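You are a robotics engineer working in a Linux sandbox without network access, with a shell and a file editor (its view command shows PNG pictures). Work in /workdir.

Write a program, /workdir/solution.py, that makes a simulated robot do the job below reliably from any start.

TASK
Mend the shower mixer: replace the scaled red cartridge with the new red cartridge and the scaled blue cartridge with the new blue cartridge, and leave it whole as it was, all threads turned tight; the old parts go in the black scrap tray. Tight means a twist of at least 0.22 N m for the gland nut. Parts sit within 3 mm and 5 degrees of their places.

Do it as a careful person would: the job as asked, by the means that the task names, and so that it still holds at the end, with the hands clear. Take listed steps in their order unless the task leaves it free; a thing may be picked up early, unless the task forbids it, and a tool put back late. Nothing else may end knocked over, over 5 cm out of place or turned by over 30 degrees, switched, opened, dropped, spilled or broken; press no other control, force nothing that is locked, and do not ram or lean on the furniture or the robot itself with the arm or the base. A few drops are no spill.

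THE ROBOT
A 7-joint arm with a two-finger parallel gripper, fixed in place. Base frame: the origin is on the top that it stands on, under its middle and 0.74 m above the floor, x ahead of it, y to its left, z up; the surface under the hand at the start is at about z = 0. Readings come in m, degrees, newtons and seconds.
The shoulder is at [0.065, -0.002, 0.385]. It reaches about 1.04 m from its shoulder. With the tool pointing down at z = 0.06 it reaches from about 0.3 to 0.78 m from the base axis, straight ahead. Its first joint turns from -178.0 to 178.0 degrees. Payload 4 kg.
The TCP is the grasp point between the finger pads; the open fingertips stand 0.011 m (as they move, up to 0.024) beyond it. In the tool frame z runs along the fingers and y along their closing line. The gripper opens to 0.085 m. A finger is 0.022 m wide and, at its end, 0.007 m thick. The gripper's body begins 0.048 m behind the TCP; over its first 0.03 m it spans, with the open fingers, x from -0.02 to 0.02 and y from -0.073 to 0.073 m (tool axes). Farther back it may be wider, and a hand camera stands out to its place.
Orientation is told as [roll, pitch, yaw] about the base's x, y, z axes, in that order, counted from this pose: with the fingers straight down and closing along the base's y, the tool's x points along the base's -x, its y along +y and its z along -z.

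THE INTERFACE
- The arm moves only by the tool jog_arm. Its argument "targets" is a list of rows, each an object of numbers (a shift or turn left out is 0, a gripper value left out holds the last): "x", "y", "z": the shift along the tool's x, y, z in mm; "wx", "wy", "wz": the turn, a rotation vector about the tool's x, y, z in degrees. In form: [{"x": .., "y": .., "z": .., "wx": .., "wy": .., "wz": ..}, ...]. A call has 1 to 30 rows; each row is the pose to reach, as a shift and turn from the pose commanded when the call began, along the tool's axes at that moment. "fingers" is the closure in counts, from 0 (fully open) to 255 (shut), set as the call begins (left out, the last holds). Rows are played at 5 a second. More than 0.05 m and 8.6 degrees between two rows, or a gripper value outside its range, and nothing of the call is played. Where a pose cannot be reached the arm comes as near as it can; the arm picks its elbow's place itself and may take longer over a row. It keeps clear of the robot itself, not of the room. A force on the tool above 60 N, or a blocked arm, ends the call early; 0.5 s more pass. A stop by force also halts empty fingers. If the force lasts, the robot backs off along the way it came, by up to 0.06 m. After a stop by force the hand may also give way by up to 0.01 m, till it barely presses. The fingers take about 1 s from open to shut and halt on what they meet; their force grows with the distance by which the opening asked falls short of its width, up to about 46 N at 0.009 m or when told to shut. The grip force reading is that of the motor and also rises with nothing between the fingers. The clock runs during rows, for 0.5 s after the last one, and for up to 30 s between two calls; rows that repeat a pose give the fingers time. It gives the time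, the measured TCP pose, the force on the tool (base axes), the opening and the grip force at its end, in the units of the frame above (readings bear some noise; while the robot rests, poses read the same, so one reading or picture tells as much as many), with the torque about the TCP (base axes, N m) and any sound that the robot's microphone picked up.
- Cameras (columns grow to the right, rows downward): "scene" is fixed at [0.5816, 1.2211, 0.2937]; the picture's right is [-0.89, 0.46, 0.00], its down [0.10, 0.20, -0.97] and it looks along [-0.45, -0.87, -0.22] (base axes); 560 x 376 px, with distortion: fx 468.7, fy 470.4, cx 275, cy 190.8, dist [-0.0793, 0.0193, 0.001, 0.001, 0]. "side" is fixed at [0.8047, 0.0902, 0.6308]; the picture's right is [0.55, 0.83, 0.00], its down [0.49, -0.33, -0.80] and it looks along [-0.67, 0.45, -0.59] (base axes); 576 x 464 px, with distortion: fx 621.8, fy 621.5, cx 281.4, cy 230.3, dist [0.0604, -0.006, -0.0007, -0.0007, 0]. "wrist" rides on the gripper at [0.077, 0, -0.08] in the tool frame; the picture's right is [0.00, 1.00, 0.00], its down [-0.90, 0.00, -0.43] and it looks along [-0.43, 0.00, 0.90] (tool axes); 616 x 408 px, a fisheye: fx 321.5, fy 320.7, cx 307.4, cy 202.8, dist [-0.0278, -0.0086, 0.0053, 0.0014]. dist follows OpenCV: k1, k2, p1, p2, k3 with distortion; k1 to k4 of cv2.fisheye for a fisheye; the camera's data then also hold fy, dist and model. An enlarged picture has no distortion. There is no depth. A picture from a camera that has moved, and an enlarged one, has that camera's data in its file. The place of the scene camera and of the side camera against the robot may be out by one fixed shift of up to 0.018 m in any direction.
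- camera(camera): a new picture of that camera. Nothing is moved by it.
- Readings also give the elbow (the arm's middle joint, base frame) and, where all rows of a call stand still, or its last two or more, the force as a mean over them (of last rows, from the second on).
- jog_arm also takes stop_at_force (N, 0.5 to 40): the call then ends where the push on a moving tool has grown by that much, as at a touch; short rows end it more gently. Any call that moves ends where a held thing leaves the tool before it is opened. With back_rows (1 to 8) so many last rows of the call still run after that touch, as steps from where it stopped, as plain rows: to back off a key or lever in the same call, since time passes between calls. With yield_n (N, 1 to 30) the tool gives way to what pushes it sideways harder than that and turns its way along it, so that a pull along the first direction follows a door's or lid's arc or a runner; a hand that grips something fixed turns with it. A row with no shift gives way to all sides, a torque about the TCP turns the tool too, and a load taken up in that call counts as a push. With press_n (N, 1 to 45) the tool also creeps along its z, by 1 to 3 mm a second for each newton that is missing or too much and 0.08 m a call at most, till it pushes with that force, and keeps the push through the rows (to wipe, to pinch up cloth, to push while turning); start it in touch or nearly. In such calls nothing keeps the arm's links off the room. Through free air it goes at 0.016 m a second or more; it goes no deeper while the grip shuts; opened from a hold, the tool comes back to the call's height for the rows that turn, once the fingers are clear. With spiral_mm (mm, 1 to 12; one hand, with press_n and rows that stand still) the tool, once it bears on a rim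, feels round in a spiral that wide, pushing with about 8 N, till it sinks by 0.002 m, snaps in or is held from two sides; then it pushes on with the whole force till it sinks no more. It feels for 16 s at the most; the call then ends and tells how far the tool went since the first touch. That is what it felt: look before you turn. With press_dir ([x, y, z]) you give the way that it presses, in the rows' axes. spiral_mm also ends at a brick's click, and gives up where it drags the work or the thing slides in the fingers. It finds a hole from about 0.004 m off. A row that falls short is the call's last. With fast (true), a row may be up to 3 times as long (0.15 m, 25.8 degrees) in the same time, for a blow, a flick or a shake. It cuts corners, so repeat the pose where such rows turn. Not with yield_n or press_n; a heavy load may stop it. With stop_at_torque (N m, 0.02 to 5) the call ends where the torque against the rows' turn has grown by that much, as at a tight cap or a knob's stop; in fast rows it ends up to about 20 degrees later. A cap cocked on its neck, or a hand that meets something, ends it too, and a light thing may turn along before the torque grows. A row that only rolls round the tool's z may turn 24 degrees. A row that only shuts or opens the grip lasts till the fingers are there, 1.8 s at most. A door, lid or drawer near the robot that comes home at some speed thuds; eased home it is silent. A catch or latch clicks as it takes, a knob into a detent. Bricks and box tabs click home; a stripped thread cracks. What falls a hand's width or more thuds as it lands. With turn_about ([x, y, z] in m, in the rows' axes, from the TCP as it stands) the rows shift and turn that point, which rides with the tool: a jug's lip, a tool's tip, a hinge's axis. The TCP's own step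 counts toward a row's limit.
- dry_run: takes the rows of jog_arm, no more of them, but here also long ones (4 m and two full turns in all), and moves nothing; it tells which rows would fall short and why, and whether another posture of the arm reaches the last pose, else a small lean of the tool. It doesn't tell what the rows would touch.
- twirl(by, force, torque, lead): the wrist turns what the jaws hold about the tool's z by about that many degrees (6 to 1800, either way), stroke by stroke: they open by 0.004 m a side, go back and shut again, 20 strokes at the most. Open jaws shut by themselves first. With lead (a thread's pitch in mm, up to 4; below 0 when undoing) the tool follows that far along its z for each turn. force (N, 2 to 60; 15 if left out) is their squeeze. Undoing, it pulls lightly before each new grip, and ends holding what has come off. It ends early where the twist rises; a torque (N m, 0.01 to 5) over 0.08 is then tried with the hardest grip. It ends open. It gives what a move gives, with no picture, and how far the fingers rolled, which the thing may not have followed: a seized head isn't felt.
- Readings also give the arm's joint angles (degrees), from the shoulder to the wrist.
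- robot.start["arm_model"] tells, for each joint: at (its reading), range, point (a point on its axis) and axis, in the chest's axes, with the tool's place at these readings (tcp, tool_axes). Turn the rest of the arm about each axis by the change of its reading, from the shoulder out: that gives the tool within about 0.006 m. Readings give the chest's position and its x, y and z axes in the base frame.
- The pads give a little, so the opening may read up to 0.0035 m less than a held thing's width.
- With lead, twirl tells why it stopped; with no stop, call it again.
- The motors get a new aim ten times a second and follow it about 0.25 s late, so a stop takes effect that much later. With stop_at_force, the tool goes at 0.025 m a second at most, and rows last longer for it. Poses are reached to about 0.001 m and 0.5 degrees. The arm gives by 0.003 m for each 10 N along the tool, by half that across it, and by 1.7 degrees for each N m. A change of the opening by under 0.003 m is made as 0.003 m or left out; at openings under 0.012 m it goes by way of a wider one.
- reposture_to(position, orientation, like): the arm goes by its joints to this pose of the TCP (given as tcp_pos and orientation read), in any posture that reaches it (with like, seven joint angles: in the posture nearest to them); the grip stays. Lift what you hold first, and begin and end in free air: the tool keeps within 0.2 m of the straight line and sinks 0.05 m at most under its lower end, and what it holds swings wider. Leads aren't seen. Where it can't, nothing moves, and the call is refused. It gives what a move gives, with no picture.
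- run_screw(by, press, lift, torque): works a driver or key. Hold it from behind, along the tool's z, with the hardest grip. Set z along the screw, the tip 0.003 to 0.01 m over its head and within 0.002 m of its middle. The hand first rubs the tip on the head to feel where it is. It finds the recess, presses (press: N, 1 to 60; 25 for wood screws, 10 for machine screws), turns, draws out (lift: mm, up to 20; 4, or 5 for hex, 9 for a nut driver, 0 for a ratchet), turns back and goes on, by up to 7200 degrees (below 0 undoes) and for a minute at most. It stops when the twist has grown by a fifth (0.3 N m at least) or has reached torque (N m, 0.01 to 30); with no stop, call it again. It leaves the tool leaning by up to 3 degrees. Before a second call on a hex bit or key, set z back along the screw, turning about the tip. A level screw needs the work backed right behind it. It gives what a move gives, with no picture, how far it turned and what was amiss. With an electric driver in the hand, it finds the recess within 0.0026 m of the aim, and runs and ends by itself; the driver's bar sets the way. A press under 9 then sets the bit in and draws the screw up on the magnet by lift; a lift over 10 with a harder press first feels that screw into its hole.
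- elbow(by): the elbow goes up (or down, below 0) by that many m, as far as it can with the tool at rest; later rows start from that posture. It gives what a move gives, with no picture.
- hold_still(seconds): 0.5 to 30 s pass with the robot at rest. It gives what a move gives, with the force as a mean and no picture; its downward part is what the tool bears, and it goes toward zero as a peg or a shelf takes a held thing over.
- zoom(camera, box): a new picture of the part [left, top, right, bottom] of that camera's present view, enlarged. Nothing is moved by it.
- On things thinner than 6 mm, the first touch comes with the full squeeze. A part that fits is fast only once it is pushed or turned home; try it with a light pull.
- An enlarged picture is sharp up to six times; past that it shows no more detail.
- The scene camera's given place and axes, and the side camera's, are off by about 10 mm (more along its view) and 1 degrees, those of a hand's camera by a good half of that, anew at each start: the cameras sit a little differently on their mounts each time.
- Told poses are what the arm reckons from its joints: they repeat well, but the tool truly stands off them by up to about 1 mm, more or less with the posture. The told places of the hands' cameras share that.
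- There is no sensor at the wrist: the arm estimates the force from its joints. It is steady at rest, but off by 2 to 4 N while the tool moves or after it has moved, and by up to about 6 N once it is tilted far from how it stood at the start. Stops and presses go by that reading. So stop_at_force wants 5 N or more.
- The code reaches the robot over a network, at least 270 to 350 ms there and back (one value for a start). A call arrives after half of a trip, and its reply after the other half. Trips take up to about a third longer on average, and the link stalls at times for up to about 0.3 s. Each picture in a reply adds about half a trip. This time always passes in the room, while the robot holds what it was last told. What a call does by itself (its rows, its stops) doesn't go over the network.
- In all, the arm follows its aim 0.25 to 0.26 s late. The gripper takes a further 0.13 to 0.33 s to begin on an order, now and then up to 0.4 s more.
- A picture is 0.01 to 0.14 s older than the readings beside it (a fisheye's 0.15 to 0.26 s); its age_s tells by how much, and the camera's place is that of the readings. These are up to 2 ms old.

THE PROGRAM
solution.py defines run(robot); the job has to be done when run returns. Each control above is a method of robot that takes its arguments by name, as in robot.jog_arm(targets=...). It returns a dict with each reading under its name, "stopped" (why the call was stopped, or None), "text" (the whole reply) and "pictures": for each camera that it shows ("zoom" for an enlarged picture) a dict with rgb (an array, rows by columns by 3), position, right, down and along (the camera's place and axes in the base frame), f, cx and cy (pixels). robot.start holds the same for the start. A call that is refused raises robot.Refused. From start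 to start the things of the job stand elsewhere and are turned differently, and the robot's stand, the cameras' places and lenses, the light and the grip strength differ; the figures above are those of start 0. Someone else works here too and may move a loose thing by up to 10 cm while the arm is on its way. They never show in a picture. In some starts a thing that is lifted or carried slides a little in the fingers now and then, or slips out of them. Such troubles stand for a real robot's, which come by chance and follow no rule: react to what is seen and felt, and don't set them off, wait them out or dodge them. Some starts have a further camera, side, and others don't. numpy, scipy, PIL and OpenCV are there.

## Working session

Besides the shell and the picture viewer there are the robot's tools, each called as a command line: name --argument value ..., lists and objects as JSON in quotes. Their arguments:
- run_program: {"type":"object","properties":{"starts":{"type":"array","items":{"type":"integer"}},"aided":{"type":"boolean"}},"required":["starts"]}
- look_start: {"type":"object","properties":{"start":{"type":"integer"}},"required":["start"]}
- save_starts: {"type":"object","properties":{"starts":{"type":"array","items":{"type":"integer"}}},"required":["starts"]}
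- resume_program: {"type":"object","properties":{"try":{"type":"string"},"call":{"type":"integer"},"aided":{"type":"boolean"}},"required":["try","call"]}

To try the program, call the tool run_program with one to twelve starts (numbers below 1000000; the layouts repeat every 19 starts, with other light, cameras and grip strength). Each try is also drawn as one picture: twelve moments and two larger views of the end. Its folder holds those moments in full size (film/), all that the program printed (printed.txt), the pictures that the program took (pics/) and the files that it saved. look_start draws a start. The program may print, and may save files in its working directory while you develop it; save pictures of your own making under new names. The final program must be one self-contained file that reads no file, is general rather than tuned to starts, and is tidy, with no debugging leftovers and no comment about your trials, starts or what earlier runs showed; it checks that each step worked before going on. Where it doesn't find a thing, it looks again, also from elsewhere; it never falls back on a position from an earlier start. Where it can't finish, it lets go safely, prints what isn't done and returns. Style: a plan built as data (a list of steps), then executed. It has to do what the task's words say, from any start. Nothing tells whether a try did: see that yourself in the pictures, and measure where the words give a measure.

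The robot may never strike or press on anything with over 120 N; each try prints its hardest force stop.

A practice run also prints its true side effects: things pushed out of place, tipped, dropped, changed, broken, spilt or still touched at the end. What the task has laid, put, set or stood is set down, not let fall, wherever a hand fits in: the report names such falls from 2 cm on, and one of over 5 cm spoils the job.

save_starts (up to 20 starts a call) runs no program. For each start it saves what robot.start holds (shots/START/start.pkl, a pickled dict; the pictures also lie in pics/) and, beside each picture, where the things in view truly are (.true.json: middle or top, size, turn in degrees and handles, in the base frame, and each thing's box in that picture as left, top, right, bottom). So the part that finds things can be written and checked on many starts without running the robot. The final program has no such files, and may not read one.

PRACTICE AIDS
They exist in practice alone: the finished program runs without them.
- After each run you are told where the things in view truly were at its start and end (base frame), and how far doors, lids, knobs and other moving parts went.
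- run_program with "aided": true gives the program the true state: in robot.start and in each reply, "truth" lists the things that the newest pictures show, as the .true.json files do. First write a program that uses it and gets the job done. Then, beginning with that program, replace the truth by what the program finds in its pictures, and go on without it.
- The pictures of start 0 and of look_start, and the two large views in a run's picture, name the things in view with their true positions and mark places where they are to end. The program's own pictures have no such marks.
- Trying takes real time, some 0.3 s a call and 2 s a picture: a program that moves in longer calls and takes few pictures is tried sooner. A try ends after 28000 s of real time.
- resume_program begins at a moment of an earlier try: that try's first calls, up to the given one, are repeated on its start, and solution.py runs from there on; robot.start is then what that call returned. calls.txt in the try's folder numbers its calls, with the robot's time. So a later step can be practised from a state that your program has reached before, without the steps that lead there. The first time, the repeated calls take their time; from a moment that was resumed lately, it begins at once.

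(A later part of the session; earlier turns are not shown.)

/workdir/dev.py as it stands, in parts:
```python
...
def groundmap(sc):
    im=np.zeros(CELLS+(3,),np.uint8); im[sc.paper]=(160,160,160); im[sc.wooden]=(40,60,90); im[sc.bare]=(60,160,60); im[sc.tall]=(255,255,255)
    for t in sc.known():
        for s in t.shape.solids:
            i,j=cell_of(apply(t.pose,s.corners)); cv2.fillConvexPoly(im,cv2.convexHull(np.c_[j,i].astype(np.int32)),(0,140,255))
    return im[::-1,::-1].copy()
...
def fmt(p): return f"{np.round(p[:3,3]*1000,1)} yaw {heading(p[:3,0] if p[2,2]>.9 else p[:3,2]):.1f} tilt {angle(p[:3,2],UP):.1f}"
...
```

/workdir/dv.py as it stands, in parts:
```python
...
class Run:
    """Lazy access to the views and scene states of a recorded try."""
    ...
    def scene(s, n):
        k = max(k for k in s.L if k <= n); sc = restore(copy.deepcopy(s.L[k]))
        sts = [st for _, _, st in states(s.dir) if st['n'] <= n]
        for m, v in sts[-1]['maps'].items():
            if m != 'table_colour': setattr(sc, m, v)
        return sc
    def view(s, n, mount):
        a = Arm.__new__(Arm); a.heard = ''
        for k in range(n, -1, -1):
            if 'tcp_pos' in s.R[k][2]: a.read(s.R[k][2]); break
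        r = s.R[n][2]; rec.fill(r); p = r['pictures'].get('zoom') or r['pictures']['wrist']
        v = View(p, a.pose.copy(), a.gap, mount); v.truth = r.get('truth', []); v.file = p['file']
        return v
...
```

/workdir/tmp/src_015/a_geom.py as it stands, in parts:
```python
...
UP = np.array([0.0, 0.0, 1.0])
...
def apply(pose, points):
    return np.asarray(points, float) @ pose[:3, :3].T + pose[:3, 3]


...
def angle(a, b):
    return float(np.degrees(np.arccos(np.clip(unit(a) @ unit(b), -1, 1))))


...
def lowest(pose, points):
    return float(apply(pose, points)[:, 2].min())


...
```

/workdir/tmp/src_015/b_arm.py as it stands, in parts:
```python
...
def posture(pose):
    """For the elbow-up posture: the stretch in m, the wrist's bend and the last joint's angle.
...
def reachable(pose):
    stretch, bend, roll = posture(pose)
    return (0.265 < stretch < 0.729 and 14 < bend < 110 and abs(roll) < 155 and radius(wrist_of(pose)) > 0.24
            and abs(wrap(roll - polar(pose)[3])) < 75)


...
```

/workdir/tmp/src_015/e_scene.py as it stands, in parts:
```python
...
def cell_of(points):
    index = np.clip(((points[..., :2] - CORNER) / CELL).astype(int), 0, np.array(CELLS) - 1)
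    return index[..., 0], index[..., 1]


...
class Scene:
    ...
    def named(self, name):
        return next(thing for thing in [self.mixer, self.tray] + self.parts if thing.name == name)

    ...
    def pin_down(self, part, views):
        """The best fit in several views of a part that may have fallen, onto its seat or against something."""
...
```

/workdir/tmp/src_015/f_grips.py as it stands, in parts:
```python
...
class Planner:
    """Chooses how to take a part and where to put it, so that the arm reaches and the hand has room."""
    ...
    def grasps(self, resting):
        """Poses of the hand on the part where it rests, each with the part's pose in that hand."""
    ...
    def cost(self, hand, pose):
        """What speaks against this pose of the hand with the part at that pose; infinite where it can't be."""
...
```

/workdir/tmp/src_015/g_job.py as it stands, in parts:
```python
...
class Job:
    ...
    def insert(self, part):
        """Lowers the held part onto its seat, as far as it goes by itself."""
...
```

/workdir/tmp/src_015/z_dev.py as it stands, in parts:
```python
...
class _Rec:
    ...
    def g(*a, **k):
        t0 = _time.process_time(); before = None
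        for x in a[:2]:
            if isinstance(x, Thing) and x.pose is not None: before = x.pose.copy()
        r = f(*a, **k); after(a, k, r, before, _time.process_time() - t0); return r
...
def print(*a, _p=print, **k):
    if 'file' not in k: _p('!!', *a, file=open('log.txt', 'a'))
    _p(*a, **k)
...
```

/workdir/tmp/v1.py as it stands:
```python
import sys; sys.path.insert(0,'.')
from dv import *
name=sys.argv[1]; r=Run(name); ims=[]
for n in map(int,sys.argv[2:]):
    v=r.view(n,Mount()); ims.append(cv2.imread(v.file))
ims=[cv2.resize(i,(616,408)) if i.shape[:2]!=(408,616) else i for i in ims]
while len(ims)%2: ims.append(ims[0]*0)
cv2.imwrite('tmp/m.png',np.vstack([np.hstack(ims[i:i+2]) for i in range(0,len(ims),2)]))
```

View /workdir/tmp/m.png

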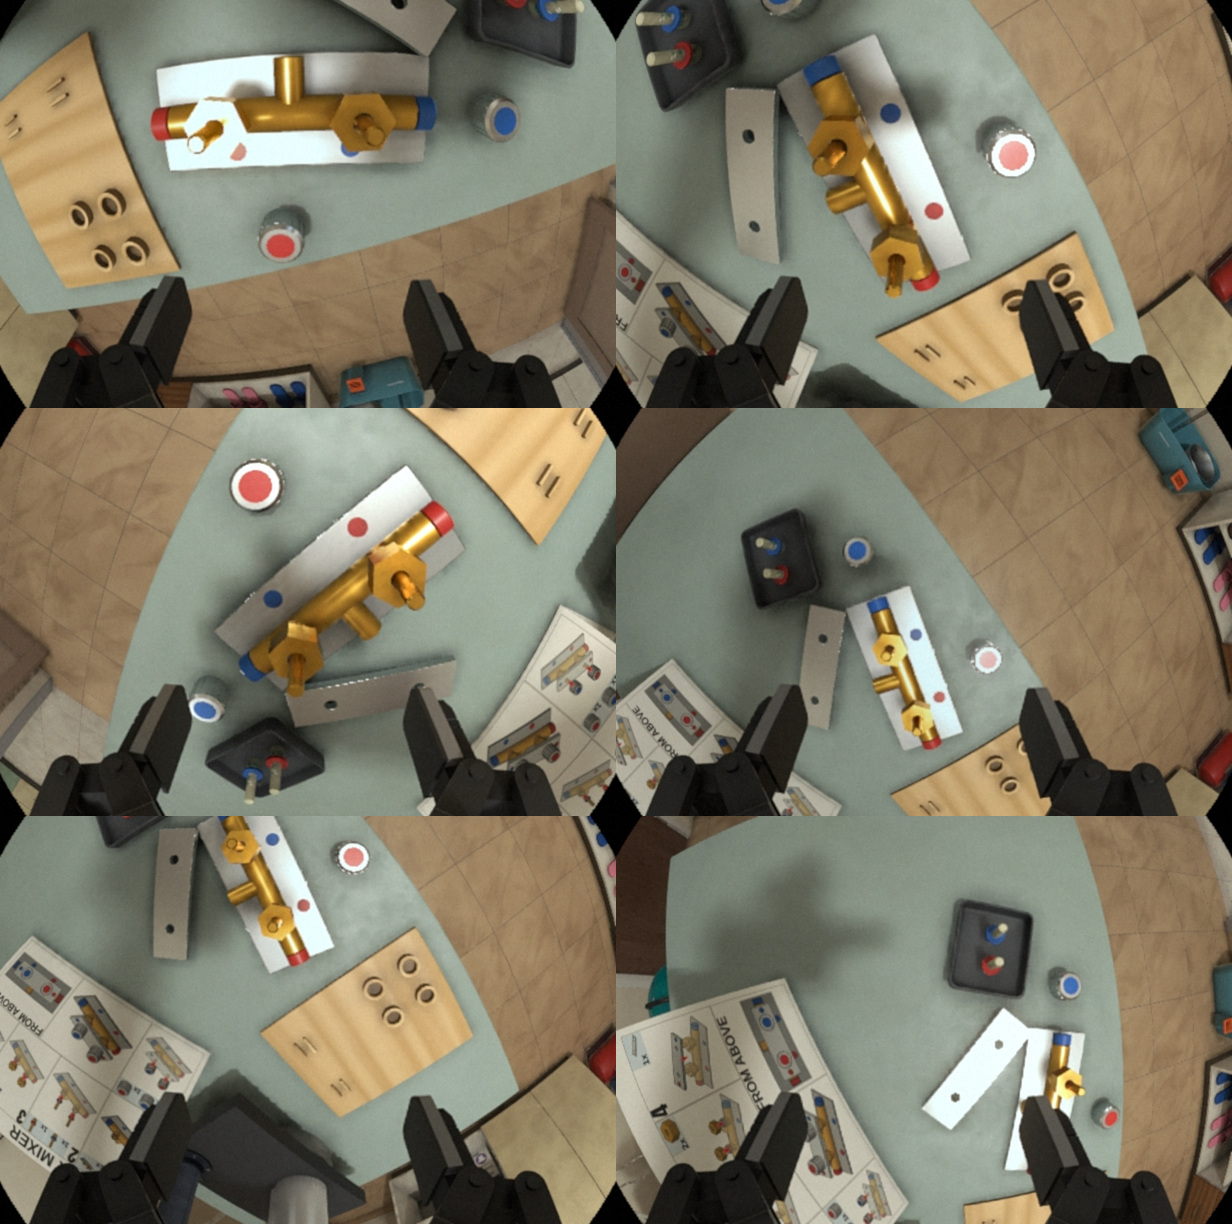

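```bash
cd /workdir; python3 tmp/v1.py 015_start206 112 114 120 123; cat > tmp/d1.py <<'E'
import sys; sys.path.insert(0,'.')
from dv import *
r=Run('015_start206'); sc=r.scene(120); p=sc.named('new red cartridge')
vs=[r.view(n,sc.mount) for n in (112,114,117)]
f=sc.pin_down(p,vs); p.pose=f.pose; print(fmt(p.pose),lowest(p.pose,p.shape.corners))
pl=Planner(sc,p)
for hand,grip in pl.grasps(p.pose):
    pts=apply(hand,pl.cloud); d=pl.floor[cell_of(pts)]-pts[:,2]; k=d.argmax()
    print(round(angle(hand[:3,2],-UP)),round(hand[2,0],2),np.round(hand[:3,3]*1000),pl.cost(hand,hand@grip),reachable(hand),np.round(posture(hand),2),round(d[k],4),pl.cloud[k],pl.floor[cell_of(pts[k])])
cv2.imwrite('tmp/g.png',cv2.resize(groundmap(sc),None,fx=3,fy=3,interpolation=0))
E
python3 tmp/d1.py
```

```text
[562.  432.9  30.4] yaw -119.0 tilt 110.8 0.0003224600255603491
61 -0.87 [536. 386.  29.] inf False [ 0.43 65.27  3.74] 0.0342 [ 0.1         0.035      -0.07141125] 0.010571320541203022
56 -0.83 [536. 386.  30.] inf False [ 0.43 57.45  1.44] 0.0125 [ 0.1        -0.035      -0.07141125] 0.0
51 -0.77 [537. 387.  31.] inf False [ 0.43 49.21 -1.47] 0.002 [ 0.0118     -0.022       0.02528875] 0.008
46 -0.72 [537. 387.  32.] inf False [ 0.44 40.68 -5.29] 0.002 [ 0.0118     -0.0199      0.02528875] 0.008
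41 -0.65 [537. 388.  33.] inf False [  0.45  32.06 -10.76] 0.0021 [ 0.0118     -0.022       0.02528875] 0.008
36 -0.58 [537. 389.  33.] inf False [  0.46  23.65 -19.66] 0.0022 [ 0.0118     -0.022       0.02528875] 0.008
31 -0.51 [538. 389.  34.] inf False [  0.48  16.16 -36.81] 0.0022 [ 0.0118     -0.022       0.02528875] 0.008
26 -0.44 [538. 390.  34.] inf False [  0.5   11.75 -72.35] 0.0023 [ 0.0118     -0.022       0.02528875] 0.008
21 -0.35 [539. 391.  33.] inf False [   0.52   13.83 -114.8 ] 0.0023 [ 0.0118     -0.022       0.02528875] 0.008
16 -0.27 [539. 391.  33.] inf True [   0.54   20.49 -137.63] 0.0024 [ 0.0118     -0.022       0.02528875] 0.008
11 -0.19 [539. 392.  33.] inf True [   0.57   28.7  -148.45] 0.0024 [ 0.0118     -0.022       0.02528875] 0.008
6 -0.1 [540. 393.  32.] inf True [   0.59   37.49 -154.33] 0.0024 [ 0.0118     -0.022       0.02528875] 0.008
1 -0.01 [540. 394.  31.] inf False [   0.62   46.63 -158.16] 0.0025 [ 0.0118     -0.022       0.02528875] 0.008
4 0.07 [541. 394.  32.] inf False [   0.64   56.25 -160.14] 0.0025 [-0.0118     -0.022       0.02528875] 0.008
9 0.16 [541. 395.  32.] inf False [   0.67   66.4  -161.55] 0.0024 [-0.0118     -0.0178      0.02528875] 0.008
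14 0.25 [541. 396.  33.] inf False [   0.7    77.48 -162.29] 0.0024 [-0.0118     -0.022       0.02528875] 0.008
19 0.33 [542. 397.  33.] inf False [   0.72   91.06 -162.26] 0.0024 [-0.0118     -0.022       0.02528875] 0.008
24 0.41 [542. 397.  34.] inf False [   0.75  107.7  -161.2 ] 0.0023 [-0.0118     -0.022       0.02528875] 0.008
29 0.49 [543. 398.  34.] inf False [   0.77  111.79 -161.34] 0.0022 [-0.0118     -0.022       0.02528875] 0.008
34 0.56 [543. 399.  33.] inf False [   0.8   115.77 -161.34] 0.0022 [-0.0118     -0.022       0.02528875] 0.008
39 0.63 [543. 399.  33.] inf False [   0.82  119.64 -161.21] 0.0021 [-0.0118     -0.022       0.02528875] 0.008
44 0.7 [544. 400.  32.] inf False [   0.84  123.42 -160.95] 0.0021 [-0.0118     -0.022       0.02528875] 0.008
49 0.76 [544. 400.  31.] inf False [   0.86  127.1  -160.54] 0.002 [-0.0118     -0.0199      0.02528875] 0.008
54 0.81 [544. 401.  30.] inf False [   0.88  130.71 -159.98] 0.0072 [-0.065       0.045      -0.15941125] 0.07813023775815964
59 0.86 [544. 401.  29.] inf False [   0.9   134.24 -159.24] 0.0323 [-0.065       0.045      -0.14141125] 0.07813023775815964
59 -0.86 [544. 401.  29.] inf False [  0.9  134.24  20.76] 0.0281 [ 0.1        -0.035      -0.07141125] 0.008
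54 -0.81 [544. 401.  30.] inf False [  0.88 130.71  20.02] 0.0319 [ 0.085      -0.035      -0.14491125] 0.07813023775815964
49 -0.76 [544. 400.  31.] inf False [  0.86 127.1   19.46] 0.0163 [ 0.085      -0.035      -0.14491125] 0.07813023775815964
44 -0.7 [544. 400.  32.] inf False [  0.84 123.42  19.05] 0.0021 [0.0118     0.0136     0.02528875] 0.008
39 -0.63 [543. 399.  33.] inf False [  0.82 119.64  18.79] 0.0021 [0.0118     0.0136     0.02528875] 0.008
34 -0.56 [543. 399.  33.] inf False [  0.8  115.77  18.66] 0.0022 [0.0118     0.0136     0.02528875] 0.008
29 -0.49 [543. 398.  34.] inf False [  0.77 111.79  18.66] 0.0022 [0.0118     0.0136     0.02528875] 0.008
24 -0.41 [542. 397.  34.] inf False [  0.75 107.7   18.8 ] 0.0023 [0.0118     0.0136     0.02528875] 0.008
19 -0.33 [542. 397.  33.] inf True [ 0.72 91.06 17.74] 0.0024 [0.0118     0.0136     0.02528875] 0.008
14 -0.25 [541. 396.  33.] inf True [ 0.7  77.48 17.71] 0.0024 [0.0118     0.0136     0.02528875] 0.008
9 -0.16 [541. 395.  32.] inf True [ 0.67 66.4  18.45] 0.0024 [0.0118     0.0178     0.02528875] 0.008
4 -0.07 [541. 394.  32.] inf True [ 0.64 56.25 19.86] 0.0025 [0.0118     0.0136     0.02528875] 0.008
1 0.01 [540. 394.  31.] inf True [ 0.62 46.63 21.84] 0.0025 [-0.0118      0.0136      0.02528875] 0.008
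6 0.1 [540. 393.  32.] inf True [ 0.59 37.49 25.67] 0.0024 [-0.0118      0.0136      0.02528875] 0.008
11 0.19 [539. 392.  33.] inf True [ 0.57 28.7  31.55] 0.0024 [-0.0118      0.0136      0.02528875] 0.008
16 0.27 [539. 391.  33.] inf True [ 0.54 20.49 42.37] 0.0024 [-0.0118      0.022       0.02528875] 0.008
21 0.35 [539. 391.  33.] inf False [ 0.52 13.83 65.2 ] 0.0023 [-0.0118      0.0136      0.02528875] 0.008
26 0.44 [538. 390.  34.] inf False [  0.5   11.75 107.65] 0.0023 [-0.0118      0.0136      0.02528875] 0.008
31 0.51 [538. 389.  34.] inf False [  0.48  16.16 143.19] 0.0022 [-0.0118      0.0136      0.02528875] 0.008
36 0.58 [537. 389.  33.] inf False [  0.46  23.65 160.34] 0.0022 [-0.0118      0.0136      0.02528875] 0.008
41 0.65 [537. 388.  33.] inf False [  0.45  32.06 169.24] 0.0021 [-0.0118      0.0136      0.02528875] 0.008
46 0.72 [537. 387.  32.] inf False [  0.44  40.68 174.71] 0.002 [-0.0118      0.0178      0.02528875] 0.008
51 0.77 [537. 387.  31.] inf False [  0.43  49.21 178.53] 0.002 [-0.0118      0.0136      0.02528875] 0.008
56 0.83 [536. 386.  30.] inf False [   0.43   57.45 -178.56] 0.0019 [-0.0118      0.0136      0.02528875] 0.008
61 0.87 [536. 386.  29.] inf False [   0.43   65.27 -176.26] 0.0018 [-0.0118      0.0178      0.02528875] 0.008
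59 -0.86 [544. 401.  29.] inf False [  0.9  134.24  20.76] 0.0281 [ 0.1         0.035      -0.07141125] 0.008
54 -0.81 [544. 401.  30.] inf False [  0.88 130.71  20.02] 0.0319 [ 0.085      -0.035      -0.14491125] 0.07813023775815964
49 -0.76 [544. 400.  31.] inf False [  0.86 127.1   19.46] 0.0163 [ 0.085      -0.035      -0.14491125] 0.07813023775815964
44 -0.7 [544. 400.  32.] inf False [  0.84 123.42  19.05] 0.0021 [0.0118     0.022      0.02528875] 0.008
39 -0.63 [543. 399.  33.] inf False [  0.82 119.64  18.79] 0.0021 [0.0118     0.0199     0.02528875] 0.008
34 -0.56 [543. 399.  33.] inf False [  0.8  115.77  18.66] 0.0022 [0.0118     0.0157     0.02528875] 0.008
29 -0.49 [543. 398.  34.] inf False [  0.77 111.79  18.66] 0.0022 [0.0118     0.022      0.02528875] 0.008
24 -0.41 [542. 397.  34.] inf False [  0.75 107.7   18.8 ] 0.0023 [0.0118     0.0157     0.02528875] 0.008
19 -0.33 [542. 397.  33.] inf True [ 0.72 91.06 17.74] 0.0024 [0.0118     0.0199     0.02528875] 0.008
14 -0.25 [541. 396.  33.] inf True [ 0.7  77.48 17.71] 0.0024 [0.0118     0.0199     0.02528875] 0.008
9 -0.16 [541. 395.  32.] inf True [ 0.67 66.4  18.45] 0.0024 [0.0118     0.0178     0.02528875] 0.008
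4 -0.07 [541. 394.  32.] inf True [ 0.64 56.25 19.86] 0.0025 [0.0118     0.0199     0.02528875] 0.008
1 0.01 [540. 394.  31.] inf True [ 0.62 46.63 21.84] 0.0025 [-0.0118      0.022       0.02528875] 0.008
6 0.1 [540. 393.  32.] inf True [ 0.59 37.49 25.67] 0.0024 [-0.0118      0.0157      0.02528875] 0.008
11 0.19 [539. 392.  33.] inf True [ 0.57 28.7  31.55] 0.0024 [-0.0118      0.022       0.02528875] 0.008
16 0.27 [539. 391.  33.] inf True [ 0.54 20.49 42.37] 0.0024 [-0.0118      0.0178      0.02528875] 0.008
21 0.35 [539. 391.  33.] inf False [ 0.52 13.83 65.2 ] 0.0023 [-0.0118      0.0157      0.02528875] 0.008
26 0.44 [538. 390.  34.] inf False [  0.5   11.75 107.65] 0.0023 [-0.0118      0.022       0.02528875] 0.008
31 0.51 [538. 389.  34.] inf False [  0.48  16.16 143.19] 0.0022 [-0.0118      0.022       0.02528875] 0.008
36 0.58 [537. 389.  33.] inf False [  0.46  23.65 160.34] 0.0022 [-0.0118      0.0157      0.02528875] 0.008
41 0.65 [537. 388.  33.] inf False [  0.45  32.06 169.24] 0.0021 [-0.0118      0.0157      0.02528875] 0.008
46 0.72 [537. 387.  32.] inf False [  0.44  40.68 174.71] 0.002 [-0.0118      0.0178      0.02528875] 0.008
51 0.77 [537. 387.  31.] inf False [  0.43  49.21 178.53] 0.002 [-0.0118      0.022       0.02528875] 0.008
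56 0.83 [536. 386.  30.] inf False [   0.43   57.45 -178.56] 0.0019 [-0.0118      0.022       0.02528875] 0.008
61 0.87 [536. 386.  29.] inf False [   0.43   65.27 -176.26] 0.0018 [-0.0118      0.0178      0.02528875] 0.008
61 -0.87 [536. 386.  29.] inf False [ 0.43 65.27  3.74] 0.0342 [ 0.1         0.035      -0.07141125] 0.010571320541203022
56 -0.83 [536. 386.  30.] inf False [ 0.43 57.45  1.44] 0.0125 [ 0.1        -0.035      -0.07141125] 0.0
51 -0.77 [537. 387.  31.] inf False [ 0.43 49.21 -1.47] 0.002 [ 0.0118     -0.022       0.02528875] 0.008
46 -0.72 [537. 387.  32.] inf False [ 0.44 40.68 -5.29] 0.002 [ 0.0118     -0.022       0.02528875] 0.008
41 -0.65 [537. 388.  33.] inf False [  0.45  32.06 -10.76] 0.0021 [ 0.0118     -0.022       0.02528875] 0.008
36 -0.58 [537. 389.  33.] inf False [  0.46  23.65 -19.66] 0.0022 [ 0.0118     -0.022       0.02528875] 0.008
31 -0.51 [538. 389.  34.] inf False [  0.48  16.16 -36.81] 0.0022 [ 0.0118     -0.022       0.02528875] 0.008
26 -0.44 [538. 390.  34.] inf False [  0.5   11.75 -72.35] 0.0023 [ 0.0118     -0.022       0.02528875] 0.008
21 -0.35 [539. 391.  33.] inf False [   0.52   13.83 -114.8 ] 0.0023 [ 0.0118     -0.022       0.02528875] 0.008
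16 -0.27 [539. 391.  33.] inf True [   0.54   20.49 -137.63] 0.0024 [ 0.0118     -0.022       0.02528875] 0.008
11 -0.19 [539. 392.  33.] inf True [   0.57   28.7  -148.45] 0.0024 [ 0.0118     -0.022       0.02528875] 0.008
6 -0.1 [540. 393.  32.] inf True [   0.59   37.49 -154.33] 0.0024 [ 0.0118     -0.022       0.02528875] 0.008
1 -0.01 [540. 394.  31.] inf False [   0.62   46.63 -158.16] 0.0025 [ 0.0118     -0.022       0.02528875] 0.008
4 0.07 [541. 394.  32.] inf False [   0.64   56.25 -160.14] 0.0025 [-0.0118     -0.022       0.02528875] 0.008
9 0.16 [541. 395.  32.] inf False [   0.67   66.4  -161.55] 0.0024 [-0.0118     -0.022       0.02528875] 0.008
14 0.25 [541. 396.  33.] inf False [   0.7    77.48 -162.29] 0.0024 [-0.0118     -0.022       0.02528875] 0.008
19 0.33 [542. 397.  33.] inf False [   0.72   91.06 -162.26] 0.0024 [-0.0118     -0.022       0.02528875] 0.008
24 0.41 [542. 397.  34.] inf False [   0.75  107.7  -161.2 ] 0.0023 [-0.0118     -0.022       0.02528875] 0.008
29 0.49 [543. 398.  34.] inf False [   0.77  111.79 -161.34] 0.0022 [-0.0118     -0.022       0.02528875] 0.008
34 0.56 [543. 399.  33.] inf False [   0.8   115.77 -161.34] 0.0022 [-0.0118     -0.022       0.02528875] 0.008
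39 0.63 [543. 399.  33.] inf False [   0.82  119.64 -161.21] 0.0021 [-0.0118     -0.022       0.02528875] 0.008
44 0.7 [544. 400.  32.] inf False [   0.84  123.42 -160.95] 0.0021 [-0.0118     -0.022       0.02528875] 0.008
49 0.76 [544. 400.  31.] inf False [   0.86  127.1  -160.54] 0.002 [-0.0118     -0.022       0.02528875] 0.008
54 0.81 [544. 401.  30.] inf False [   0.88  130.71 -159.98] 0.0072 [-0.065       0.045      -0.15941125] 0.07813023775815964
59 0.86 [544. 401.  29.] inf False [   0.9   134.24 -159.24] 0.0323 [-0.065       0.045      -0.14141125] 0.07813023775815964
```

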